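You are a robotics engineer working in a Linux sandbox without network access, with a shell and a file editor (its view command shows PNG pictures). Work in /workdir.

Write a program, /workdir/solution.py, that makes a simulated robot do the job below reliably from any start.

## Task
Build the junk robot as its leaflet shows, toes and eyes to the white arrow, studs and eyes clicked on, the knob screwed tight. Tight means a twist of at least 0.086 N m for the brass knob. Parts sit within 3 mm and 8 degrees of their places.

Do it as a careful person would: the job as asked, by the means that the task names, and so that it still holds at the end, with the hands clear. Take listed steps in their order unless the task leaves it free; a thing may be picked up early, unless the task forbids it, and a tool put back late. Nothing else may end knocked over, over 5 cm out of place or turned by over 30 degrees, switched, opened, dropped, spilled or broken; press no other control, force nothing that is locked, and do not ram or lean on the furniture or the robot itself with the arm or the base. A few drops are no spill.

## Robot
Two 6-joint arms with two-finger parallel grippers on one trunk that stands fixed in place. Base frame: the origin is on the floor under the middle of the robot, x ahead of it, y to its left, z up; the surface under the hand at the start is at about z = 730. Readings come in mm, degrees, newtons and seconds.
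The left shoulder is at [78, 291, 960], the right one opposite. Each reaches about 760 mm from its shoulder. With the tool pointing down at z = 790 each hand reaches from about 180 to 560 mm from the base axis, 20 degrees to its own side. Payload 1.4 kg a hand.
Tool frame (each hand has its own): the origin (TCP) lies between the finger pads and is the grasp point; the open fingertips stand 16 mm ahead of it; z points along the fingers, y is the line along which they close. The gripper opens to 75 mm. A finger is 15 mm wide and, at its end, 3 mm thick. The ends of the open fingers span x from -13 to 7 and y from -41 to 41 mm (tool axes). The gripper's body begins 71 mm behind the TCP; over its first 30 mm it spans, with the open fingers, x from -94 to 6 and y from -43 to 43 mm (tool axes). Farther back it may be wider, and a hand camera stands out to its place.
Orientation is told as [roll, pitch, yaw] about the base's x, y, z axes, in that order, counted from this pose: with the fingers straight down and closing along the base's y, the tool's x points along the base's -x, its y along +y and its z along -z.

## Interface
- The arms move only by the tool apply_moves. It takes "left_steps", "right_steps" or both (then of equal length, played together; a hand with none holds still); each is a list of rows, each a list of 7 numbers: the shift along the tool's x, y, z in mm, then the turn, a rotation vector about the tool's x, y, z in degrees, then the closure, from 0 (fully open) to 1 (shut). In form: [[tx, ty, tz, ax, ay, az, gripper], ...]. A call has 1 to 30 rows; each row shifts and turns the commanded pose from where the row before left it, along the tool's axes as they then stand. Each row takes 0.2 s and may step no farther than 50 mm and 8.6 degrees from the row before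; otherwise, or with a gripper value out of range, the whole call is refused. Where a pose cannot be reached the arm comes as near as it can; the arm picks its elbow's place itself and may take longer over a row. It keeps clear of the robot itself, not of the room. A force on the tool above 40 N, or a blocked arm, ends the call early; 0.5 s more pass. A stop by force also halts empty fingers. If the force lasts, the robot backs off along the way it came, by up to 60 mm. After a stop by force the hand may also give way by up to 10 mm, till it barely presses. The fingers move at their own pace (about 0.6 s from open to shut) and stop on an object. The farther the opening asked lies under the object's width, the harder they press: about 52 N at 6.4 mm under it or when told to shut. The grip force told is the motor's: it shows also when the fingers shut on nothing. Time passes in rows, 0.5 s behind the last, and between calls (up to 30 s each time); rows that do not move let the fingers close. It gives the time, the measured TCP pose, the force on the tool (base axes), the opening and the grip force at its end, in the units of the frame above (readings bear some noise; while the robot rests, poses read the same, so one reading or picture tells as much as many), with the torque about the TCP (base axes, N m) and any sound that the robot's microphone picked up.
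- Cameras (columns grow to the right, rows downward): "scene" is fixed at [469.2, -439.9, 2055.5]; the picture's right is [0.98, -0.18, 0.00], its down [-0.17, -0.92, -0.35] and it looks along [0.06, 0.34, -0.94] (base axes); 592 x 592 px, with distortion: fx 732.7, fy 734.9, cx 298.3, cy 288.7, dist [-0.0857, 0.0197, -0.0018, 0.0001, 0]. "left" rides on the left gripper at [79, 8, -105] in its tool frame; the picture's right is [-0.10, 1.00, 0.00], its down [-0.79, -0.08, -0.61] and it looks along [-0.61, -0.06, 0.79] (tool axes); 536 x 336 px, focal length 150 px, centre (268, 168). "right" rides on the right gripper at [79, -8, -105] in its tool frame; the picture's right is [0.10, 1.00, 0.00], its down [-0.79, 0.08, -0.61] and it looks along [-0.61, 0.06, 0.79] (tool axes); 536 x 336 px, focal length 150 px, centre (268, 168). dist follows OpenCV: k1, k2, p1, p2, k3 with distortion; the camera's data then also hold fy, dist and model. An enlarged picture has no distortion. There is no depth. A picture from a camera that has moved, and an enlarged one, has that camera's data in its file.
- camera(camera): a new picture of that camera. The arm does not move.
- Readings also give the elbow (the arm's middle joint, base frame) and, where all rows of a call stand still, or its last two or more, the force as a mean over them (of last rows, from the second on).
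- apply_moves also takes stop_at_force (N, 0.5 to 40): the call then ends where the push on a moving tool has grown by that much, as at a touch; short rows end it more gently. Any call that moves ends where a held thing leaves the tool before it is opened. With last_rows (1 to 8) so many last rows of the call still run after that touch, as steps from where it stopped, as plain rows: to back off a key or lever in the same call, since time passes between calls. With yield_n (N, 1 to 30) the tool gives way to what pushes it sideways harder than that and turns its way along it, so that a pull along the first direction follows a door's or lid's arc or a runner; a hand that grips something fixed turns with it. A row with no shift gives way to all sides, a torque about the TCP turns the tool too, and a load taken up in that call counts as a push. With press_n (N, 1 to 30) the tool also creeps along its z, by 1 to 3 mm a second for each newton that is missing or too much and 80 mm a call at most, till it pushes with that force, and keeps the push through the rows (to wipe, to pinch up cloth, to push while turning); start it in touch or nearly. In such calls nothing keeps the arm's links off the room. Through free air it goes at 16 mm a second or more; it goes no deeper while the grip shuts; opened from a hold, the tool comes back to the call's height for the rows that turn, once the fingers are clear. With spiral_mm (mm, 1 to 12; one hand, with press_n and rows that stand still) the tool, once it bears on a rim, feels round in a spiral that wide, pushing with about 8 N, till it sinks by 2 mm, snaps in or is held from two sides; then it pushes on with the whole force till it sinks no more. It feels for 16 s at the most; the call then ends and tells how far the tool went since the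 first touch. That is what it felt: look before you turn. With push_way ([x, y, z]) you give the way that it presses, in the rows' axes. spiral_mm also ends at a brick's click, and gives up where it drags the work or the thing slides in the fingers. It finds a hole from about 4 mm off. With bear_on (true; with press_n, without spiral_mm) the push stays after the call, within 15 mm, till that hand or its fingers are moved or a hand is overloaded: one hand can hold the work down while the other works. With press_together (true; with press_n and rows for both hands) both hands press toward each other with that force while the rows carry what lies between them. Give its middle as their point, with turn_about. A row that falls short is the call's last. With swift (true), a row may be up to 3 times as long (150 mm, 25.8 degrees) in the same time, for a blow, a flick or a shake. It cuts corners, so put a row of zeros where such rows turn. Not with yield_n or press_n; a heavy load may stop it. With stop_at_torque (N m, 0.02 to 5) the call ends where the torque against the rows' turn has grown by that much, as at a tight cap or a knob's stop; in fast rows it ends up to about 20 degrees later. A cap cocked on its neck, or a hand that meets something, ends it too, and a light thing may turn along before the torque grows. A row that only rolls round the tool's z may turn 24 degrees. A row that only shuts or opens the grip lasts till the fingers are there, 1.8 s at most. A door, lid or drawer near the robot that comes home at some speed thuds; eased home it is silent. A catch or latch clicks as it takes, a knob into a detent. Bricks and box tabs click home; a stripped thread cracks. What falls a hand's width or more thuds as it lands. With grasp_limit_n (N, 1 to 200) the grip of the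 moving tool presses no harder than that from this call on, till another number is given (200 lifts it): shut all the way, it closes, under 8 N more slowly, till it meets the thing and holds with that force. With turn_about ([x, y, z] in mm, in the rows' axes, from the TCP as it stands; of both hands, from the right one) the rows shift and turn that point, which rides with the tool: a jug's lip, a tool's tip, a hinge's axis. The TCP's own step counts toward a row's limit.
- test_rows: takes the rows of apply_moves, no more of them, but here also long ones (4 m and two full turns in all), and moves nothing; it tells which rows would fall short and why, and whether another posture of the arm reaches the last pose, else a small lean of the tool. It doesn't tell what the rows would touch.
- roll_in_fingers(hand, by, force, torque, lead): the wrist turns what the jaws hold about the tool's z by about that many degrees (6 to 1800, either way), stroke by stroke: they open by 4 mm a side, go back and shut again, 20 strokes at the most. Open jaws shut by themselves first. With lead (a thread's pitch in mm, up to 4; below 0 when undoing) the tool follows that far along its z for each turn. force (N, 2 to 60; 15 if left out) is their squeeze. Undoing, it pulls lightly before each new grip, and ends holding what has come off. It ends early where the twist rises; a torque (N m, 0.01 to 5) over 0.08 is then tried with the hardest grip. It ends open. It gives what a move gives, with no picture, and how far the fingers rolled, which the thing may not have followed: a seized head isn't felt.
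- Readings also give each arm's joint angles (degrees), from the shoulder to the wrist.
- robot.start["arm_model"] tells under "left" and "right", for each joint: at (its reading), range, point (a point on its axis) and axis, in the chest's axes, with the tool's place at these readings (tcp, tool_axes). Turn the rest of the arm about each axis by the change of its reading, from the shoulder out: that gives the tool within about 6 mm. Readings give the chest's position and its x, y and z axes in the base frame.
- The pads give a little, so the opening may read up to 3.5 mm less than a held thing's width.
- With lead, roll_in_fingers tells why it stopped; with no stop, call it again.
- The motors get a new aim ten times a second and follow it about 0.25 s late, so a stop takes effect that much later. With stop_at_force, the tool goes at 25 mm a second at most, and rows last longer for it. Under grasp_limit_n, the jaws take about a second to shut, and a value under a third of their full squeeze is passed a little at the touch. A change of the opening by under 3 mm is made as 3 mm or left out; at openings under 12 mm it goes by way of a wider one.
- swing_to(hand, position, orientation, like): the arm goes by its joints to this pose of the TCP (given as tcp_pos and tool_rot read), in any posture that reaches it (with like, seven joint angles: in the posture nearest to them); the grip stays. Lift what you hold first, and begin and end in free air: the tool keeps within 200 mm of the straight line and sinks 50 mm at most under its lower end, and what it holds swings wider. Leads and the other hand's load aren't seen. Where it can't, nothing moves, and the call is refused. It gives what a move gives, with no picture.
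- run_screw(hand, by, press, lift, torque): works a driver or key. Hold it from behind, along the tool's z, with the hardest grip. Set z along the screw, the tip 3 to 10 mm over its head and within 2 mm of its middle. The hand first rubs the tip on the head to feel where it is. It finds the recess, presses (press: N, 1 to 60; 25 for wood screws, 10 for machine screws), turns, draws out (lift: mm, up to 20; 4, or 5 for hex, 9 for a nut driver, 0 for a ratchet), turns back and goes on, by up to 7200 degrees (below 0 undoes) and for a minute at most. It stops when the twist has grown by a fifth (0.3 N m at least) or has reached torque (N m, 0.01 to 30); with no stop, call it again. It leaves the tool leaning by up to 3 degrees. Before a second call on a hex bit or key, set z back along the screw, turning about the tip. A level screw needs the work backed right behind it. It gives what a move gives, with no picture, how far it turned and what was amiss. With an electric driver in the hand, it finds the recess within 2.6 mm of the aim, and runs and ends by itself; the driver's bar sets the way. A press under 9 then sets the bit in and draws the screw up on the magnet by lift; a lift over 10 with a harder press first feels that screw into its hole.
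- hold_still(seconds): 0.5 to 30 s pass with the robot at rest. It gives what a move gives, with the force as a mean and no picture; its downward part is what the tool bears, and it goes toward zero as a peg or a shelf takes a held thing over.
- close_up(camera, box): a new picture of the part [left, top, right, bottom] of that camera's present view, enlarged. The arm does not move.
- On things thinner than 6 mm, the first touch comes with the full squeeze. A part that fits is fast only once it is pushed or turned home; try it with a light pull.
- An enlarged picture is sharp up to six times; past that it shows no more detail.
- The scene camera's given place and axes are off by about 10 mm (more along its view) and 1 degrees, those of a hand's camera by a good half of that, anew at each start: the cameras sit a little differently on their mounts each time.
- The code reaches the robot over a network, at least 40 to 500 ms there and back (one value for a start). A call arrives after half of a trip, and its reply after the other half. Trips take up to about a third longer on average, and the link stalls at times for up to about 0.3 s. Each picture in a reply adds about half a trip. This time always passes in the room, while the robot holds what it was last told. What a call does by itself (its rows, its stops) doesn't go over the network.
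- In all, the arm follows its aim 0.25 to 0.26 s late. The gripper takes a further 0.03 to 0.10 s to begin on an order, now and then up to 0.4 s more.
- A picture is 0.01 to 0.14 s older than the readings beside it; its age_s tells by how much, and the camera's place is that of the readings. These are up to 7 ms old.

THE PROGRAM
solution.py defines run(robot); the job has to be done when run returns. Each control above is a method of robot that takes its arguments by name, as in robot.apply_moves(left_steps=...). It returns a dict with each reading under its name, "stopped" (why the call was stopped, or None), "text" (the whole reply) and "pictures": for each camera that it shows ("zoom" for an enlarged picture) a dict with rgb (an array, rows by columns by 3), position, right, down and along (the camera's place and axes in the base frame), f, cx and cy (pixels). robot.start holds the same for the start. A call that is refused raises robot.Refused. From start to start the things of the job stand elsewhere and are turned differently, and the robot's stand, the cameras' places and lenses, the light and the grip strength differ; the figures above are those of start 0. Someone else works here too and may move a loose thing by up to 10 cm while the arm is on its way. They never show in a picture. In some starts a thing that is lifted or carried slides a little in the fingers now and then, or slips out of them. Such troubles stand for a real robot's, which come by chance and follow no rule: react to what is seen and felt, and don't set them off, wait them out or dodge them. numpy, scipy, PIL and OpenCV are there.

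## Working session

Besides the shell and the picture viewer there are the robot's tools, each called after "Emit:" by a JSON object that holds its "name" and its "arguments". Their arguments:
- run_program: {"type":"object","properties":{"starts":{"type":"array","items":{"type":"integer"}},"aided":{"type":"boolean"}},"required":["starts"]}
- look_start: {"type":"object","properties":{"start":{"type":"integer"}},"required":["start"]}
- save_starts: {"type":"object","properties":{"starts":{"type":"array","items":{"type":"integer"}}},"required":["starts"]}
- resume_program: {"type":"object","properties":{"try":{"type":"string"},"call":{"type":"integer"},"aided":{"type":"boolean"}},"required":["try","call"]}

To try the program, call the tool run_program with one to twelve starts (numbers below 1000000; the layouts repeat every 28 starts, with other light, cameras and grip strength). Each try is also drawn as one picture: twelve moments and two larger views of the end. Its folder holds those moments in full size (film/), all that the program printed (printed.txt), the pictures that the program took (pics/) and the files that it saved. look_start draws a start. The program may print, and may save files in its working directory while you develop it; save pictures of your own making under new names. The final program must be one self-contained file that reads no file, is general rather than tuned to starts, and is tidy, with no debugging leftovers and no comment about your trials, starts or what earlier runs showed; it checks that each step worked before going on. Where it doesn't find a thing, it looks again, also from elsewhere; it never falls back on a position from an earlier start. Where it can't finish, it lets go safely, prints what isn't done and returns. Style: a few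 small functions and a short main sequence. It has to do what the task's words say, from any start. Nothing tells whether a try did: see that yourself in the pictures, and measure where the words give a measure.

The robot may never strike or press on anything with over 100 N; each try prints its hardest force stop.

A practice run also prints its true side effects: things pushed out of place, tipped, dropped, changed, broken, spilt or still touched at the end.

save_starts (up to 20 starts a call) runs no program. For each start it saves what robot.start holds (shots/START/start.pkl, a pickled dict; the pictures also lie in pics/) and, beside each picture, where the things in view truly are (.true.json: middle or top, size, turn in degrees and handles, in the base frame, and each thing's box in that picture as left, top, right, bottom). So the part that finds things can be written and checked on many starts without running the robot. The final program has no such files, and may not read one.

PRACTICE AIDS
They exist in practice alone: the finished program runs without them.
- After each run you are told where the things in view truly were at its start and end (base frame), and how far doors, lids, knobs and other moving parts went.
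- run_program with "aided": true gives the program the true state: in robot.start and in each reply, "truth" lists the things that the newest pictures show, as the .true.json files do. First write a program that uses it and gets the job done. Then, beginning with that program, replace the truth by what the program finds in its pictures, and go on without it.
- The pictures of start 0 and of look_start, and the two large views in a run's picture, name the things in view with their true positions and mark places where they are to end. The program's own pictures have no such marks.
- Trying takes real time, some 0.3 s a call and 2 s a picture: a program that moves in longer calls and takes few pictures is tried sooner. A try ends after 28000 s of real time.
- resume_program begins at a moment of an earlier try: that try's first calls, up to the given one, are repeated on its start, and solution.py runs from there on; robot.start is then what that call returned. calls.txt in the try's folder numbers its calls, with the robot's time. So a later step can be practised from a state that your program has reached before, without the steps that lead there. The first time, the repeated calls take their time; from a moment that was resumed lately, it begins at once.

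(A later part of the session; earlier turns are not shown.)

```bash
cd /workdir/dev; cat src/1_geo.py src/2_shape.py src/3_parts.py
```

```text
"""Build the junk robot. Lengths are in mm, angles in radians, poses are 4 x 4 matrices."""
from contextlib import suppress
from copy import copy
from functools import cache

import cv2
import numpy as np
from scipy.linalg import block_diag
from scipy.spatial import ConvexHull
from scipy.spatial.transform import Rotation

DEG = np.pi / 180
X, Y, Z = EYE = np.eye(3)
DOWN = np.diag([-1.0, 1.0, -1.0])
RANDOM = np.random.default_rng(0)


class Trouble(Exception):
    """A step did not work out."""


class Blocked(Trouble):
    """An arm cannot go where it should."""


# ---------------------------------------------------------------- geometry

def norm(v):
    return np.sqrt(np.square(v).sum(-1))


def unit(v):
    return v / (norm(v)[..., None] + 1e-12)


def rot(v):
    return cv2.Rodrigues(np.asarray(v, float))[0]


def rotvec(R):
    return Rotation.from_matrix(R).as_rotvec()


def pose(R=EYE, p=(0, 0, 0)):
    T = np.eye(4)
    T[:3, :3], T[:3, 3] = R, p
    return T


def shift(p):
    return pose(EYE, p)


def inv(T):
    return pose(T[:3, :3].T, -T[:3, 3] @ T[:3, :3])


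def rigid(T):
    """T without the rounding errors that products heap up."""
    R = T[:3, :3]
    return pose(1.5 * R - 0.5 * R @ R.T @ R, T[:3, 3])


def apply(T, points):
    return np.asarray(points) @ T[:3, :3].T + T[:3, 3]


def about(centre, turn):
    """The motion that turns by a rotation vector about a point."""
    R = rot(turn)
    return pose(R, centre - R @ centre)


def twisted(T, x):
    """T shifted by x[:3] and turned about its own origin by x[3:]."""
    return pose(rot(x[3:]) @ T[:3, :3], T[:3, 3] + x[:3])


def twist(A, B):
    """The x for which twisted(A, x) is B."""
    return np.r_[B[:3, 3] - A[:3, 3], rotvec(B[:3, :3] @ A[:3, :3].T)]


def arccos(c):
    return np.arccos(np.minimum(np.maximum(c, -1), 1))


def angle(a, b):
    return arccos((unit(a) * unit(b)).sum(-1))


def heading(v):
    return np.arctan2(v[1], v[0])


def wrap(a):
    return (a + np.pi) % (2 * np.pi) - np.pi
# ---------------------------------------------------------------- shapes

def lathe(*profile, at=(0, 0, 0), along=Z, sides=None):
    """Corners of a round piece with the profile (radius, height), ..."""
    sides = sides or 4 * int(2 * np.sqrt(round(max(r for r, h in profile))) + 1)
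    t = np.arange(sides) * 2 * np.pi / sides
    ring = np.c_[np.cos(t), np.sin(t), 0 * t] @ rot(np.cross(Z, along) * np.pi / 2).T
    return np.vstack([r * ring + h * along for r, h in profile]) + at


def box(x, y, z, bevel=0.0):
    """Corners of a box with the given spans."""
    corners = np.array([[a, b, c] for a in x for b in y for c in z], float)
    inward = np.sign(corners.mean(0) - corners) * bevel
    return np.vstack([corners + inward * (1 - keep) for keep in EYE]) if bevel else corners


class Piece:
    """A convex solid of one colour."""

    def __init__(self, colour, corners):
        self.colour, self.hull = colour, ConvexHull(corners)
        self.corners = self.hull.points
        self.planes = np.unique(self.hull.equations.round(5), axis=0)
        self.centre = (self.corners.max(0) + self.corners.min(0)) / 2
        self.half, self.radius = np.ptp(self.corners, axis=0) / 2, norm(self.corners - self.centre).max()

    def distance(self, points):
        return (points @ self.planes[:, :3].T + self.planes[:, 3]).max(1)

    def edges(self, step):
        """Rows of point, tangent and the normals of the two faces that meet there."""
        hull, normal = self.hull, self.hull.equations[:, :3]
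        f, k = np.nonzero(hull.neighbors > np.arange(len(normal))[:, None])
        g = hull.neighbors[f, k]
        a, b = (self.corners[hull.simplices[f, (k + i) % 3]] for i in (1, 2))
        count = np.ceil(norm(b - a) / step).astype(int) * ((normal[f] * normal[g]).sum(1) < 1 - 1e-6)
        e = np.repeat(np.arange(len(f)), count)
        t = (np.arange(len(e)) - (np.cumsum(count) - count)[e] + 0.5) / count[e]
        return np.c_[a[e] + (b - a)[e] * t[:, None], unit(b - a)[e], normal[f[e]], normal[g[e]]]

    def skin(self, step):
        """Rows of point and normal, spread over the surface."""
        faces = self.corners[self.hull.simplices]
        area = norm(np.cross(faces[:, 1] - faces[:, 0], faces[:, 2] - faces[:, 0])) / 2
        f = RANDOM.choice(len(area), int(area.sum() / step ** 2) + 1, p=area / area.sum())
        share = RANDOM.dirichlet([1, 1, 1], len(f))
        return np.c_[(faces[f] * share[..., None]).sum(1), self.hull.equations[f, :3]]


class Shape:
    """A union of convex pieces, with samples of its edges and its surface."""

    def __init__(self, *pieces, step=1.0, crease=0.5, berth=0.0):
        self.pieces, self.crease, self.berth = [Piece(*p) for p in pieces], crease, berth
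        self.colours = np.array([COLOURS[p.colour] for p in self.pieces])
        self.edges = self.outside([p.edges(step) for p in self.pieces])
        self.skin = self.outside([p.skin(1.5 * step) for p in self.pieces])
        self.corners = np.vstack([p.corners for p in self.pieces])
        self.centre = (self.corners.max(0) + self.corners.min(0)) / 2
        self.radius = norm(self.corners - self.centre).max()
        points = np.vstack([self.edges[:, :3], self.skin[:, :3]])
        self.cloud = points[np.unique(points // (4 * step), axis=0, return_index=True)[1]]

    def outside(self, samples):
        rows = np.vstack([np.c_[s, np.full(len(s), k)] for k, s in enumerate(samples)])
        for piece in self.pieces:
            rows = rows[piece.distance(rows[:, :3]) > -0.02]
        return RANDOM.permutation(rows)

    def hides(self, eye, rays, lengths):
        """Which of the rays from the eye meet the shape before their end."""
        hidden = np.zeros(len(rays), bool)
        for piece in self.pieces:
            i = np.flatnonzero(passes(eye, rays, lengths, piece.centre, piece.radius) & ~hidden)
            if len(i):
                slope = rays[i] @ piece.planes[:, :3].T + 1e-12
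                t = -(piece.planes[:, :3] @ eye + piece.planes[:, 3] + 0.04) / slope
                enter, leave = np.where(slope < 0, t, -1e9).max(1), np.where(slope > 0, t, 1e9).min(1)
                hidden[i] = (enter < leave) & (enter < lengths[i]) & (enter > 0)
        return hidden


def passes(eye, rays, lengths, centre, radius):
    t = rays @ (centre - eye)
    return ((centre - eye) @ (centre - eye) - t * t < radius ** 2) & (t - radius < lengths) & (t + radius > 0)


class Body:
    """A shape (or a camera) at a pose, which is None while unknown. It moves along with its carrier."""

    def __init__(self, shape, T, berth=0.0):
        self.shape, self.local, self.carrier = shape, T, None
        self.berth = berth + (shape.berth if shape else 0)

    @property
    def T(self):
        return self.carrier.T @ self.local if self.carrier else self.local

    @T.setter
    def T(self, T):
        self.local = rigid(inv(self.carrier.T) @ T) if self.carrier else T

    @property
    def centre(self):
        return apply(self.T, self.shape.centre)

    def attach(self, carrier):
        T, self.carrier = self.T, carrier
        self.T = T

    def rides(self, other):
        return self is other or bool(self.carrier) and self.carrier.rides(other)


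def clearance(movers, obstacles, enough=15.0):
    """The least distance between two sets of bodies, less their berths; never more than enough."""
    centres = np.array([b.centre for b in obstacles])
    radii = np.array([b.shape.radius + b.berth for b in obstacles])
    for a in movers:
        for n in np.flatnonzero(norm(centres - a.centre) - radii < a.shape.radius + a.berth + enough):
            small, large = sorted((a, obstacles[n]), key=lambda b: b.shape.radius)
            points, berth = apply(inv(large.T) @ small.T, small.shape.cloud), small.berth + large.berth
            for piece in large.shape.pieces:
                near = points[(abs(points - piece.centre) < piece.half + enough + berth).all(1)]
                if len(near):
                    enough = min(enough, piece.distance(near).min() - berth)
    return enough
# Red over green and blue over green (as logarithms, the board being neutral), their slack, least and most brightness.
COLOURS = {"teal": (-0.45, -0.03, 0.07, -1.4, -0.1), "steel": (0.02, -0.04, 0.06, -1.2, 0.8),
           "brass": (0.2, -0.62, 0.06, -1.3, 0.7), "copper": (0.5, -0.45, 0.06, -1.3, 0.6),
           "blue": (-0.36, 0.38, 0.1, -1.4, 0.3), "iron": (0.08, -0.055, 0.035, -1.4, -0.4),
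           "white": (0.035, -0.065, 0.025, -0.6, 0.8), "cream": (0.05, -0.13, 0.025, -0.9, 0.7),
           "wood": (0.18, -0.27, 0.04, -1.0, 0.5), "red": (0.82, -0.04, 0.08, -1.5, 0.2),
           "dark": (0, 0, 9, -9, -0.6), "finger": (0.02, -0.04, 0.1, -9, -0.3), "any": (0, 0, 9, -9, 9)}


class Kind(Shape):
    """A sort of part. Its origin is the mouth of its hole, its z runs up the hole, its front is -y.

    rests: the ways in which it can lie; grips: where the fingers can take it, as (point, width, bearings of closing);
    plain: it has no front; swing: by how many degrees it may be turned on its peg when it is let go.
    """

    def __init__(self, name, *pieces, rests=(0, 90, 180), grips=(), plain=True, ends_alike=False, swing=0):
        super().__init__(*pieces)
        self.name, self.grips, self.plain, self.ends_alike = name, grips, plain, ends_alike
        self.swing = 180 if plain else swing
        self.rests = [rot(np.multiply(r if np.ndim(r) else r * Y, DEG)) for r in rests]


def bore(radius, height):
    return "dark", lathe((radius, -0.1), (radius, height + 0.1), sides=16)


def pin(colour, radius, start, end, **where):
    return colour, lathe((radius, start), (radius, end - 1.5), (radius - 1, end), sides=12, **where)


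def cog(colour, radius, hole):
    tooth = np.array([[x, s * w, z] for x, w in ((radius - 3.3, 1.9), (radius, 1.05)) for s in (1, -1) for z in (0, 2.95)])
    return [(colour, lathe((8, 1), (8, 11.2), (7.2, 12))), (colour, lathe((radius - 2.8, 0), (radius - 2.8, 3))),
            bore(hole, 12), *[(colour, tooth @ rot(Z * k * np.pi / 7)) for k in range(14)]]


ALL_ROUND = None
STAND = Kind("iron stand", ("iron", lathe((62, 0), (62, 7.7), (54.8, 15.9))),
             ("white", [[x, y, z] for x, y in ((-7.1, -40), (7.1, -40), (0, -50.2)) for z in (15.9, 16.1)]),
             *[pin("steel", 3, 15, 98.2, at=(x, 0, 0)) for x in (-19, 19)],
             rests=[0], grips=[((0, 0, 141), 45.8, [90])], plain=False)
SHOE = Kind("copper shoe", ("copper", lathe((11.6, 0), (12, 0.4), (12, 11.2), (11.1, 12.1))),
            ("copper", np.vstack([box((-11.5, 11.5), (-15, -7), (0, 10), 1.4)] + [
                lathe((8.5, 0), (10.5, 2), (10.5, 8.5), (9.1, 10), at=(x, -22.9, 0)) for x in (-1.8, 1.8)])),
            bore(3.3, 12.1), rests=(0, 90, -90, 180), plain=False,
            grips=[((0, -12, 6), 24, [0]), ((0, 0, 6), 24, [-15, 15]), ((0, -10.7, 5.5), 45.4, [80, 90, 100])])
REEL = Kind("red reel", ("red", lathe((12.35, 1), (12.35, 31))), ("wood", lathe((12.95, 0), (12.95, 2.5))),
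            ("wood", lathe((12.95, 29.5), (12.95, 32))), bore(3.3, 32),
            rests=(0, 90), grips=[((0, 0, 20), 26, ALL_ROUND)], ends_alike=True)
CHINA = Kind("china bead", ("cream", lathe((8.05, 0), (10.55, 2), (10.95, 5), (10.95, 9), (10.55, 12), (8.05, 14))),
             ("any", bore(3.3, 14)[1]), rests=(0, 90), grips=[((0, 0, 7), 22, ALL_ROUND)], ends_alike=True)
TIN = Kind("tea tin", ("teal", box((-36.9, 36.9), (-22, 22), (0, 61))),
           ("steel", box((-37.9, 37.9), (-22.9, 22.9), (60.1, 69.9), 1)), pin("steel", 3, 68, 164.4),
           pin("brass", 2.5, 20, 37, at=(0, 0, 42), along=-Y),
           *[pin("brass", 2.5, 35, 57, at=(0, 0, 49), along=s * X) for s in (1, -1)],
           *[pin("brass", 2.5, 68, 77, at=(x, 0, 0)) for x in (-29, 29)],
           rests=(0, 90 * X, -75 * X), grips=[((0, 0, 110), 6, ALL_ROUND)], plain=False)
STUD = Kind("shoulder stud", ("brass", lathe((7.45, 0), (7.45, 7.9), (6.5, 9.9), (3.8, 11.5), (0.5, 12))), bore(2.8, 5),
            grips=[((0, 0, 5), 15, ALL_ROUND)])
COG = Kind("red cog", *cog("red", 16, 2.8), rests=(0, 135, 180),
           grips=[((0, 0, 9), 16, ALL_ROUND), ((0, 0, 1), 32, ALL_ROUND)])
LIMB = Kind("spring arm", ("brass", lathe((7.9, 0), (8.7, 0.8), (8.7, 11.2), (7.9, 12))),
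            ("any", lathe((4.6, 7), (4.6, 56), at=(0, 0, 6), along=-Y)), bore(2.8, 12),
            ("brass", box((-8.2, 8.2), (-64, -55.2), (0, 12), 0.8)),
            *[("brass", box((s * 8, s * 5.3), (-76, -63), (1.8, 10.2), 0.6)) for s in (1, -1)],
            rests=(0, 90), plain=False, ends_alike=True, swing=90,
            grips=[((0, 0, 6), 17.4, [0, -20, 20, -40, 40]), ((0, -66, 6), 16.4, [0]), ((0, -30, 6), 9.2, [0])])
COLLAR = Kind("collar cog", *cog("brass", 16.95, 3.3), rests=(0, 135, 180),
              grips=[((0, 0, 9), 16, ALL_ROUND), ((0, 0, 1), 34, ALL_ROUND)])
HEAD = Kind("spice tin", ("cream", box((-25, 25), (-18, 18), (0, 36), 0.4)), ("any", bore(3.3, 36)[1]),
            *[pin("brass", 2.5, 17, 25, at=(x, 0, 23), along=-Y) for x in (-12.5, 12.5)],
            rests=(0, 90, -90, 180, -90 * X), plain=False,
            grips=[((0, 0, 24), 50, [0]), ((0, 0, 36), 36, [90]), ((0, 0, 28), 61, [-36, 36])])
EYEBALL = Kind("eye", ("white", lathe((9.5, 0), (9.5, 9), (8.5, 10))),
               ("dark", lathe((4.9, 9), (4.9, 10.1), (4.5, 10.8))), bore(2.8, 5), grips=[((0, 0, 5), 19, ALL_ROUND)])
DOME = Kind("bell dome", ("copper", lathe((21.95, 0), (21.95, 9.9), (18.75, 16.3), (12.95, 20.6), (5, 22))), bore(3.3, 22),
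            rests=(0, 180), grips=[((0, 0, 6), 44, ALL_ROUND)])
BLUE = Kind("blue bead", ("blue", lathe((7.05, 0), (8.7, 1.6), (9.45, 4.5), (9.45, 9.5), (8.7, 12.4), (7.05, 14))),
            bore(3.3, 14), rests=(0, 90), grips=[((0, 0, 7), 19, ALL_ROUND)], ends_alike=True)
KNOB = Kind("brass knob", ("brass", lathe((8, 4.5), (12.7, 8.3), (12.7, 16.2), (11.4, 19), (5, 21.3), (0.5, 22))),
            ("brass", lathe((6.95, 0), (6.95, 7))), bore(3.3, 5),
            rests=(0, 55, 90, 165), grips=[((0, 0, 12.5), 25.5, ALL_ROUND)])

FINGER = Shape(("finger", [[6, 0, 16], [-7, 0, 16], [5, 2.8, 16], [-6, 1.5, 16],
                           [6, 1.8, -60], [-74.3, 1.8, -60], [5, 16.3, -60], [-73.3, 3.3, -60]]),
               ("finger", [[5, 3, -2], [-15, 1.5, -2], [5.3, 3.7, -2], [4.8, 28, -60], [5, 3, -60], [-70, 3, -60]]),
               ("finger", [[x, y, z] for x, z, thick in ((-45, -27, 3), (-95, -60, 8), (-95, -70, 8), (-20, -62, 26),
                                                         (5, -70, 28), (0, -27, 5)) for y in (2, thick)]),
               crease=-1)
HAND = Shape(("finger", box((-95, 7), (-44, 44), (-101, -69))),
             ("finger", box((-76, -12), (-32, 32), (-200, -100), 8)), step=3, berth=5)
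LENS = Shape(("finger", box((-12, 12), (-12, 12), (-16, 0))), step=1, berth=9)
STALK = Shape(("finger", box((-15, 65), (-10, 10), (-122, -104))), step=2, berth=5)
WRIST = Shape(("finger", box((-32, 106), (-40, 40), (-35, 85), 12)), step=3, berth=8)
FOREARM = Shape(("finger", box((-35, 280), (-40, 40), (-10, 95), 15)), step=4, berth=8)
UPPER_ARM = Shape(("finger", box((-35, 35), (-42, 42), (-35, 300), 15)), step=4, berth=8)
BOARD_LEVEL = 742
BOARD = Shape(("any", box((-250, 250), (-165, 165), (-12, 0))), step=4)
TABLE = Shape(("any", box((-900, 900), (-900, 900), (-90, -12))), step=50)
WALL = Shape(("any", box((420, 900), (-900, 900), (-12, 900))), step=50, berth=5)
EASEL = Shape(("any", [[x, y, z] for x in (-235, 235) for y, z in ((0, 0), (200, 0), (76, 300))]), step=20, berth=5)
TOWER = Shape(("any", lathe((60, 0), (60, 160), (15, 245))), step=4)
TRUNK = Shape(("finger", box((-200, 135), (-400, 400), (780, 900))),
              ("finger", box((-200, 40), (-120, 120), (900, 1050))), step=20, berth=26)
```

```bash
cd /workdir/dev; cat src/4_vision.py src/6_arm.py
```

```text
# ---------------------------------------------------------------- fitting shapes to pictures

def spread(shift_mm, turn_deg):
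    return np.r_[np.broadcast_to(shift_mm, 3), np.broadcast_to(turn_deg, 3) * DEG]


def spread_in(T, shift_mm, turn_deg):
    """The covariance of a spread that is given along the axes of T."""
    axes = block_diag(T[:3, :3], T[:3, :3]) * spread(shift_mm, turn_deg)
    return axes @ axes.T


def flat(shift_mm, turn_deg):
    return spread([shift_mm, shift_mm, 0.001], [0.001, 0.001, turn_deg])


class View:
    """An enlarged picture and the camera that took it."""

    def __init__(self, picture, camera):
        self.rgb, self.f, self.camera = picture["rgb"], picture["f"], camera
        self.middle = np.array([picture["cx"], picture["cy"]]) - 0.5
        self.size = np.array(self.rgb.shape[1::-1])
        self.smooth = cv2.GaussianBlur(self.rgb.astype(np.float32), (0, 0), 0.7)

    def pixels(self, points):
        c = apply(inv(self.camera.T), points)
        return c[..., :2] / np.maximum(c[..., 2:], 1) * self.f + self.middle

    def colours(self, pixels):
        return cv2.remap(self.smooth, pixels.astype(np.float32), None, cv2.INTER_LINEAR,
                         borderMode=cv2.BORDER_REPLICATE) * self.camera.gain

    def inside(self, pixels, margin=3):
        return ((pixels > margin) & (pixels < self.size - 1 - margin)).all(-1)

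    def covers(self, body):
        depth = apply(inv(self.camera.T), body.centre)[2] - body.shape.radius
        return depth < 10 or self.inside(self.pixels(body.centre), -1.5 * self.f * body.shape.radius / depth)


def tints(rgb):
    red, green, blue = np.moveaxis(np.log(rgb + 12), -1, 0)
    return red - green, blue - green, (red + green + blue) / 3 - np.float32(np.log(140))


def likeness(tint, colour):
    """From 0 to 1, how well tints go with an entry of COLOURS; glare may have paled them."""
    (a, b, light), (red, blue, slack, least, most) = tint, colour
    depth = np.clip((a * red + b * blue) / (red ** 2 + blue ** 2 + 1e-9), 0.9 - 6 * np.minimum(slack, 0.06), 1.3)
    off = ((a - depth * red) ** 2 + (b - depth * blue) ** 2) / slack ** 2
    return np.exp(-0.5 * (off + ((light - np.clip(light, least, most)) / 0.15) ** 2))


def visible(eye, points, bodies):
    """Which points none of the bodies hide from the eye."""
    rays, lengths, seen = unit(points - eye), norm(points - eye), np.ones(len(points), bool)
    for body in bodies:
        i = np.flatnonzero(passes(eye, rays, lengths, body.centre, body.shape.radius) & seen)
        if len(i):
            seen[i] = ~body.shape.hides(apply(inv(body.T), eye), rays[i] @ body.T[:3, :3], lengths[i])
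    return seen


def outline(view, body, others, most=250):
    """Points on a body's visible outline and creases: place, pixel, outward direction, piece."""
    eye, rows, R = view.camera.T[:3, 3], body.shape.edges, body.T[:3, :3]
    back = unit(apply(inv(body.T), eye) - rows[:, :3])
    f, g = (back * rows[:, 6:9]).sum(1), (back * rows[:, 9:12]).sum(1)
    sharp = (rows[:, 6:9] * rows[:, 9:12]).sum(1) < body.shape.crease
    rows = rows[(f * g < 0) | ((f > 0.15) & (g > 0.15) & sharp)]
    points = apply(body.T, rows[:, :3])
    pixels = view.pixels(points)
    i = np.flatnonzero(view.inside(pixels))
    i = i[np.sort(np.unique(pixels[i] // 2 @ [1, 4096], return_index=True)[1])[:2 * most]]
    i = i[visible(eye, points[i], {body, *others})][:most]
    rows, points, pixels = rows[i], points[i], pixels[i]
    across = unit(view.pixels(points + 0.01 * rows[:, 3:6] @ R.T) - pixels)[:, ::-1] * [1, -1]
    out = view.pixels(points + 0.01 * (rows[:, 6:9] + rows[:, 9:12]) @ R.T) - pixels
    return points, pixels, across * np.sign((out * across).sum(1))[:, None], rows[:, -1].astype(int)


def contrast(a, b):
    """How much two colours differ; shading counts little."""
    d = a - b
    grey = d.mean(-1, keepdims=True)
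    return norm(2 * (d - grey) + 0.6 * grey)


def edges_near(view, pixels, across, expected, reach):
    """Edges of the picture across each outline point: which point, offset in pixels, strength."""
    line = pixels[:, None] + across[:, None] * np.arange(-reach - 2, reach + 3)[:, None]
    side = across[:, None, ::-1] * [1, -1]
    left, right = view.colours(line - side), view.colours(line + side)
    colour = (left + right) / 2
    slope = np.maximum(contrast(colour[:, 2:], colour[:, :-2]) - contrast(left, right)[:, 1:-1], 0)
    a, b, c = slope[:, :-2], slope[:, 1:-1], slope[:, 2:]
    level = b / (colour[:, 2:-2].mean(2) + 25)
    i, k = np.nonzero((b >= a) & (b > c) & (level > 0.02))
    offset = k - reach + (a - c)[i, k] / (2 * (a - 2 * b + c)[i, k])
    inner, outer = (likeness(tints(colour[i, k + n]), expected[i].T) if len(i) else 0 for n in (0, 4))
    vivid = norm(expected[i, :2]) > 0.25
    level = level[i, k] * (0.25 + 0.75 * inner) * (1 - 0.5 * outer * vivid)
    return i, offset, level / (level + 0.06) * (0.7 + 0.3 * inner)


def search(J, i, offset, strength, reach, covariance):
    """The change of poses, drawn from their spread, that lays most outline points on edges."""
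    table = np.zeros((len(J), 2 * reach + 3), np.float32)
    table[i, np.rint(offset).astype(int) + reach + 1] = strength ** 2
    some = RANDOM.permutation(len(J))[:200]
    tries = RANDOM.standard_normal((1000, J.shape[1])) @ np.linalg.cholesky(covariance).T
    for blur in np.maximum(reach / np.array([4, 6, 9, 13, 20]), 0.8):
        wide = cv2.GaussianBlur(cv2.dilate(table[some], np.ones((1, 2 * int(blur) + 1))), (0, 1), blur)
        wide[:, [0, -1]] = 0
        column = np.clip(np.rint(tries @ J[some].T).astype(int) + reach + 1, 0, 2 * reach + 2)
        best = tries[np.argsort(-wide[np.arange(len(some)), column].sum(1))[:50]]
        a, b, c = best[RANDOM.integers(0, 50, (3, 950))]
        tries = np.vstack([best, a + 0.4 * (b - c)])
    return best[0]


def fit(views, bodies, free, others=(), reaches=(12, 5, 3)):
    """Move the free bodies and cameras until the outlines of the bodies lie on the pictures' edges.

    free gives for each the spread of its shift and turn. Returns each body's share of matched outline.
    """
    covariance = block_diag(*[np.diag(np.square(s)) if np.ndim(s) == 1 else s for s in free.values()])
    prior, x = np.linalg.inv(covariance), np.zeros(len(covariance))
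    before = [(b.local @ inv(b.T), b.T) for b in free]
    for reach in reaches:
        found, total = [], 0
        for view in views:
            for n, body in enumerate(bodies):
                points, pixels, across, piece = outline(view, body, [*bodies, *others]) if view.covers(body) else [[]] * 4
                if len(points) < 4:
                    continue
                c = apply(inv(view.camera.T), points)
                g = np.c_[across, -(across * c[:, :2]).sum(1) / c[:, 2]] * view.f / c[:, 2:] @ view.camera.T[:3, :3].T
                J = np.hstack([np.c_[g, np.cross(points - b.T[:3, 3], g)] * (body.rides(b) - (b is view.camera))
                               for b in free])
                i, offset, strength = edges_near(view, pixels, across, body.shape.colours[piece], reach)
                found.append((J, np.full(len(J), n), i + total, offset, strength))
                total += len(J)
        if not found:
            return np.zeros(len(bodies))
        J, owner, i, offset, strength = map(np.concatenate, zip(*found))
        step = search(J, i, offset, strength, reach, covariance) if reach == reaches[0] > 6 else 0 * x
        for blur in np.geomspace(max(reach / 5, 1), max(reach / 12, 0.7), 6):
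            pull = strength ** 2 * np.exp(-0.5 * ((offset - (J @ step)[i]) / blur) ** 2)
            weight = np.bincount(i, pull, total)
            aim = np.bincount(i, pull * offset, total) / (weight + 1e-12)
            weight = weight / (weight + 0.15)
            A = J.T * weight / (2 * blur) ** 2
            step = np.linalg.solve(A @ J + prior, A @ aim - prior @ x)
        x += step
        for b, (to_carrier, T), change in zip(free, before, x.reshape(-1, 6)):
            b.local = rigid(to_carrier @ twisted(T, change))
    return np.bincount(owner, weight, len(bodies)) / (np.bincount(owner, minlength=len(bodies)) + 5)


def surface(view, body, others, most=300):
    """Colours seen on a body's visible surface, and the piece of each."""
    eye, rows = view.camera.T[:3, 3], body.shape.skin
    rows = rows[(unit(apply(inv(body.T), eye) - rows[:, :3]) * rows[:, 3:6]).sum(1) > 0.25]
    rows = rows[view.inside(view.pixels(apply(body.T, rows[:, :3])))][:most]
    rows = rows[visible(eye, apply(body.T, rows[:, :3]), {body, *others})]
    if not len(rows):
        return np.zeros((0, 3)), np.zeros(0, int)
    return view.colours(view.pixels(apply(body.T, rows[None, :, :3])))[0], rows[:, -1].astype(int)


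def colour_match(views, body, others):
    """From 0 to 1, how well the pictures show a body's colours where it is thought to be."""
    colours, piece = map(np.concatenate, zip(*[surface(view, body, others) for view in views]))
    names = np.array([p.colour for p in body.shape.pieces])[piece]
    like = likeness(tints(colours), body.shape.colours[piece].T)
    groups = [like[names == name] for name in set(names) - {"any"}]
    return sum(g.sum() / np.sqrt(len(g)) for g in groups) / (sum(np.sqrt(len(g)) for g in groups) + 0.5)
# ---------------------------------------------------------------- the arms

LINKS = ((Z, (0, 0, 0)), (Y, (20, 0, 0)), (Y, (0, 0, 264)), (Y, (245, 0, 60)), (Z, (74, 0, 0)), (X, (0, 0, 0)))
FLANGE = pose(rot(Y * np.pi / 2), (166.35, 0, -44.05))
LOWEST = np.array([-135, -80, -54, -80, -81, -111]) * DEG
HIGHEST = np.array([135, 110, 79, 81, 81, 111]) * DEG
FRICTION = np.array([0.3, 1.4, 1.1, 1.0, 0.9, 0.75]) * DEG
STIFFNESS = np.array([75, 78, 80, 13, 13, 13]) * 1000.0
BREAKAWAY = np.array([0.7, 2.6, 2.1, 1.7, 1.3, 1.4]) * DEG


def frames(q):
    """The poses of an arm's links and, last, of its tool, seen from its shoulder."""
    chain = [np.eye(4)]
    for (axis, offset), turn in zip(LINKS, q):
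        chain.append(chain[-1] @ pose(rot(axis * turn), offset))
    return chain[1:] + [chain[-1] @ FLANGE]


def joints(T):
    """The joint angles for one tool pose or many, seen from the shoulder; beyond the limits where out of reach."""
    def turned(a, b, by):
        return a * np.cos(by) + b * np.sin(by), b * np.cos(by) - a * np.sin(by)

    x, y, z, p = T[..., :3, :].T
    wrist = p - 166.35 * z - 44.05 * x
    swing = heading(wrist)
    (zx, zy), (yx, yy) = turned(z[0], z[1], swing), turned(y[0], y[1], swing)
    pitch, aside = np.arctan2(-z[2], zx), np.pi / 2 - arccos(zy)
    yz, yx = turned(y[2], yx, pitch)
    out, up = np.hypot(*wrist[:2]) - 20 - 74 * np.cos(pitch), wrist[2] + 74 * np.sin(pitch)
    upper, fore, span = 264, np.hypot(245, 60), np.hypot(out, up)
    shoulder = np.arctan2(out, up) - arccos((upper ** 2 + span ** 2 - fore ** 2) / (2 * upper * span))
    elbow = np.arctan2(245, -60) - arccos((upper ** 2 + fore ** 2 - span ** 2) / (2 * upper * fore))
    return np.array([swing, shoulder, elbow, pitch - shoulder - elbow, aside, np.arctan2(yz, turned(yx, yy, aside)[1])]).T


def levers(q):
    """The lever in metres with which the hand's weight bears on each joint."""
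    q, pitch = q.T, q[..., 1:4].sum(-1)
    wrist, none = (0.074 + 0.09 * np.cos(q[4])) * np.cos(pitch), 0 * pitch
    elbow = wrist / 2 + 0.252 * np.cos(q[1] + q[2] - 0.24)
    return np.array([none, elbow + 0.4 * np.sin(q[1]), elbow, wrist, -0.09 * np.sin(q[4]) * np.sin(pitch), none]).T


def leeway(q):
    """How far the joints are from their limits; below zero where they cannot be taken."""
    return np.minimum(q - LOWEST, HIGHEST - q).min(-1)


def fingers(T, gap):
    return [Body(FINGER, T @ pose(np.diag([1, s, 1]), Y * s * gap / 2)) for s in (1, -1)]


class Camera(Body):
    def __init__(self, robot, name):
        self.robot, self.name, self.data = robot, name, robot.start["pictures"][name]
        axes = Rotation.from_matrix(np.array([self.data[k] for k in ("right", "down", "along")]).T)
        super().__init__(None, pose(axes.as_matrix(), self.data["position"]))
        self.size, self.gain = np.array(self.data["rgb"].shape[1::-1]), np.ones(3, np.float32)

    def pixels(self, points):
        c = apply(inv(self.T), points)
        u = c[..., :2] / np.maximum(c[..., 2:], 1)
        u = u * (1 + self.data.get("dist", [0])[0] * np.minimum(norm(u), 1)[..., None] ** 2)
        return u * self.data["f"] + [self.data["cx"], self.data["cy"]]

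    def zoom(self, middle, half):
        half = self.size * np.clip(np.max(half / self.size), 1 / 12, 1 / 2)
        middle = np.clip(middle, half, self.size - half)
        corners = [int(round(v)) for v in (*(middle - half), *(middle + half))]
        return View(self.robot.close_up(camera=self.name, box=corners)["pictures"]["zoom"], self)

    def view(self, centre, radius):
        """A picture of what lies within a radius of a point."""
        pixels = self.pixels(centre + radius * np.vstack([self.T[:3, :2].T, -self.T[:3, :2].T]))
        return self.zoom(pixels.mean(0), np.ptp(pixels, axis=0) / 2)


class Arm:
    """One arm: its readings, what it was told, and how its true pose differs from the one read."""

    def __init__(self, robot, side, crew):
        self.robot, self.side, self.crew, self.sign = robot, side, crew, 1 if side == "left" else -1
        self.shoulder, self.camera = np.array([60.0, 300 * self.sign, 960]), Camera(robot, side)
        self.errors, self.bias, self.sightings = np.zeros(21), np.zeros(6), []
        self.lead, self.breakaway = np.array([-FRICTION, FRICTION]), np.array([BREAKAWAY, BREAKAWAY])
        self.held, self.opening, self.clicks = None, 75.0, 0
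        self.mount = inv(shift(self.shoulder) @ self.pose_read(robot.start)) @ self.camera.T
        self.read(robot.start)
        self.told = self.q

    def pose_read(self, reply):
        R = Rotation.from_euler("xyz", reply[self.side + "_tool_rot"], degrees=True).as_matrix() @ DOWN
        return pose(R, reply[self.side + "_tcp_pos"] - self.shoulder)

    def read(self, reply):
        self.q, self.gap = joints(self.pose_read(reply)), reply[self.side + "_finger_gap"]
        self.force = np.array(reply[self.side + "_contact_force"])
        self.refresh()

    def refresh(self):
        self.camera.T = self.tool(self.q) @ self.mount

    @property
    def T(self):
        return self.camera.T @ inv(self.mount)

    @property
    def hold(self):
        """The pose of the held part in the tool's frame."""
        return self.mount @ self.held.local

    def believe_camera(self):
        """Take the camera's fitted pose as true for the postures near this one."""
        self.bias = self.bias + (self.solve(self.T) - self.q).clip(-0.1, 0.1)

    def links(self, q, errors=None):
        e = self.errors if errors is None else errors
        q = q + e[3:9] + (self.bias if errors is None else 0)
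        chain = shift(self.shoulder + e[:3]) @ frames(q + e[9:15] * levers(q))
        chain[-1] = chain[-1] @ pose(rot(e[18:]), e[15:18])
        return chain

    def tool(self, q):
        """Where the tool truly is when the joints read q."""
        return self.links(q)[-1]

    def solve(self, T):
        """What the joints read when the tool truly is at T."""
        e = self.errors
        q = joints(shift(-self.shoulder - e[:3]) @ T @ inv(pose(rot(e[18:]), e[15:18])))
        return q - e[9:15] * levers(q) - e[3:9] - self.bias

    def hand(self, T, gap):
        return fingers(T, gap) + [Body(HAND, T), Body(STALK, T), Body(LENS, T @ self.mount)]

    def bodies(self, q=None, gap=None, laden=True):
        chain = self.links(self.q if q is None else q)
        load = [Body(self.held.shape, chain[-1] @ self.hold)] if self.held and laden else []
        return self.hand(chain[-1], gap or self.gap) + load + [Body(WRIST, chain[3]), Body(FOREARM, chain[2])]

    def whole(self, q=None, laden=True):
        """All of the arm, with the berth that the other arm has to give it."""
        upper = Body(UPPER_ARM, self.links(self.q if q is None else q)[1])
        return [Body(b.shape, b.T, 18) for b in self.bodies(q, laden=laden) + [upper]]

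    def call(self, control, **arguments):
        try:
            reply = getattr(self.robot, control)(**arguments)
        except self.robot.Refused as refusal:
            raise Trouble(refusal) from None
        for arm in self.crew:
            arm.read(reply)
        self.clicks += any(sound in str(reply.get("heard")) for sound in ("snap", "click"))
        return reply

    def resync(self):
        """Make the commanded pose known again: it becomes the pose read."""
        self.told, T = self.q, frames(self.q)[-1]
        turn = Rotation.from_matrix(T[:3, :3] @ DOWN).as_euler("xyz", degrees=True)
        self.call("swing_to", hand=self.side, position=(T[:3, 3] + self.shoulder).tolist(), orientation=turn.tolist())

    def play(self, commands, **options):
        """Send joint commands, one a row."""
        path = [self.told]
        for q in commands:
            x = twist(frames(path[-1])[-1], frames(q)[-1])
            path += list(np.linspace(path[-1], q, int(max(norm(x[:3]) / 47, norm(x[3:]) / DEG / 8.2)) + 2)[1:])
        for first in range(0, len(path) - 1, 30):
            chunk = path[first:first + 31]
            steps = [inv(frames(a)[-1]) @ frames(b)[-1] for a, b in zip(chunk, chunk[1:])]
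            rows = [np.r_[s[:3, 3], rotvec(s[:3, :3]) / DEG, 1 - self.opening / 75].tolist() for s in steps]
            reply = self.call("apply_moves", **{self.side + "_steps": rows}, **options)
            self.told = chunk[-1]
            if reply["stopped"] or "short by" in reply["text"]:
                self.resync()
                raise Trouble(reply["stopped"]) if reply["stopped"] else Blocked(f"the {self.side} arm falls short")
        return reply

    def glide(self, way, pace=30.0, free=True, **options):
        """Go through joint waypoints at pace mm a row, leading each joint by its friction."""
        path = [self.q]
        for q in np.clip(way, LOWEST - 3 * DEG, HIGHEST + 3 * DEG):
            d = abs(q - path[-1])
            lengths = [twist(frames(a)[-1], frames(a + (q - path[-1]) / 20)[-1]) for a in np.linspace(path[-1], q, 4)]
            rows = max(max(norm(t[:3]), norm(t[3:]) * 300) for t in lengths) * 20 / pace
            path += list(np.linspace(path[-1], q, int(max(rows, d.max() * 150 / pace)) + 2)[1:])
        path, sense, turned = np.array(path), np.zeros(6), self.q
        commands = []
        for n in range(1, len(path)):
            ahead = np.where(abs(path[n] - turned) > 0.1 * DEG, np.sign(path[n] - turned), 0)
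            sense, turned = np.where(ahead, ahead, sense), np.where(ahead, path[n], turned)
            lead = self.lead.mean(0) + sense * np.ptp(self.lead, axis=0) / 2
            if n == 1 or abs(lead - (commands[-1] - path[n - 1])).max() > DEG:
                commands.append(path[n - 1] + (self.lead.mean(0) + lead) / 2)
            commands.append(path[n] + lead)
        reply = self.play(commands + [commands[-1]] * 2 + [path[-1] + self.lead.mean(0)], **options)
        if free:
            miss = np.clip(path[-1] - self.q, -0.6 * DEG, 0.6 * DEG)
            self.lead += 0.5 * miss * [sense < 0, sense > 0]
            self.lead = np.clip(self.lead * [[-1], [1]], 0.1 * FRICTION, 2.2 * FRICTION) * [[-1], [1]]
        return reply

    def go(self, T, pace, free=True, **options):
        """Take the tool to a pose by the straight way."""
        x = twist(self.T, T)
        count = int(max(norm(x[:3]), norm(x[3:]) * 150) / 15) + 1
        return self.glide([self.solve(twisted(self.T, x * (n + 1) / count)) for n in range(count)], pace, free, **options)

    def circle(self, centre, turn, pace, sink=0.0, **options):
        """Swing the tool round the upright line through a point."""
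        poses = [shift(-Z * sink) @ about(centre, Z * t) @ self.T for t in np.linspace(0, turn, int(abs(turn) * 4) + 2)]
        return self.glide([self.solve(T) for T in poses[1:]], pace, False, **options)

    def nudge(self, change):
        """Turn joints by a fraction of a degree, each with a short pulse past its friction."""
        before, side, sense = self.q, (change > 0).astype(int), np.sign(change)
        rest = before + self.lead.mean(0)
        self.play([rest + sense * self.breakaway[side, range(6)] + 2 * np.clip(change, -0.8 * DEG, 0.8 * DEG), rest + change])
        self.breakaway[side, range(6)] += np.clip(1.2 * sense * (change - (self.q - before)), -0.4 * DEG, 0.3 * DEG)
        self.breakaway = np.clip(self.breakaway, 0.4 * BREAKAWAY, 1.7 * BREAKAWAY)

    def sway(self, q, point):
        """How a point (in the tool's frame) moves with each joint."""
        chain = self.links(q)
        axes = [T[:3, :3] @ axis for T, (axis, _) in zip(chain, LINKS)]
        return np.cross(axes, apply(chain[-1], point) - chain[:-1, :3, 3])

    def stroke(self, q, point, way):
        """The one joint that moves a point most nearly that way: its turn for a mm, and the way it truly goes."""
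        sway = self.sway(q, point)
        n = np.argmax(abs(sway @ way) / (norm(sway) + 25))
        sense = np.sign(sway[n] @ way)
        return np.eye(6)[n] * sense / norm(sway[n]), unit(sway[n]) * sense

    def trim(self, goal, points, axis, across, along):
        """Nudge the tool until points (in the tool's frame) are where the goal has them, within the two tolerances."""
        W = ((EYE - np.outer(axis, axis)) / across + np.outer(axis, axis) / along) / np.sqrt(len(points))
        wrist = [3, 4, 5][:1 + len(points)]
        for n in range(14):
            miss = ((apply(goal, points) - apply(self.T, points)) @ W).ravel()
            if norm(miss) < 1:
                log("  trim", n, np.linalg.solve(W, miss[:3]))
                return True
            J, choices = np.hstack([self.sway(self.q, point) @ W for point in points]), []
            for used, price in ((wrist, 0), (wrist + [0], 0.3), (wrist + [1], 0.6), (wrist + [2], 0.6)):
                change = np.zeros(6)
                change[used] = np.linalg.solve(J[used] @ J[used].T + 200 * np.eye(len(used)), J[used] @ miss)
                choices.append((norm(change @ J - miss) ** 2 + 800 * change @ change + price, change))
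            change = min(choices, key=lambda c: c[0])[1]
            self.nudge(change * (norm(J) * abs(change) > 0.4) / max(1, abs(change).max() / (1.5 * DEG)))
        log("  trim failed", np.linalg.solve(W, miss[:3]))
        return False

    def push(self, force, point):
        """Press with a force at a point (in the tool's frame), then ease off."""
        lead = self.sway(self.q, point) @ force / STIFFNESS
        ramp = np.r_[np.linspace(0, 1, int(norm(force) / 2) + 2), 1, 1, 1, 0.7, 0.4, 0.1]
        return self.play(self.q + self.lead.mean(0) + np.outer(ramp, lead))

    def grip(self, opening, **options):
        self.opening = float(np.clip(opening, 0, 75))
        return self.play([self.told], **options)
```

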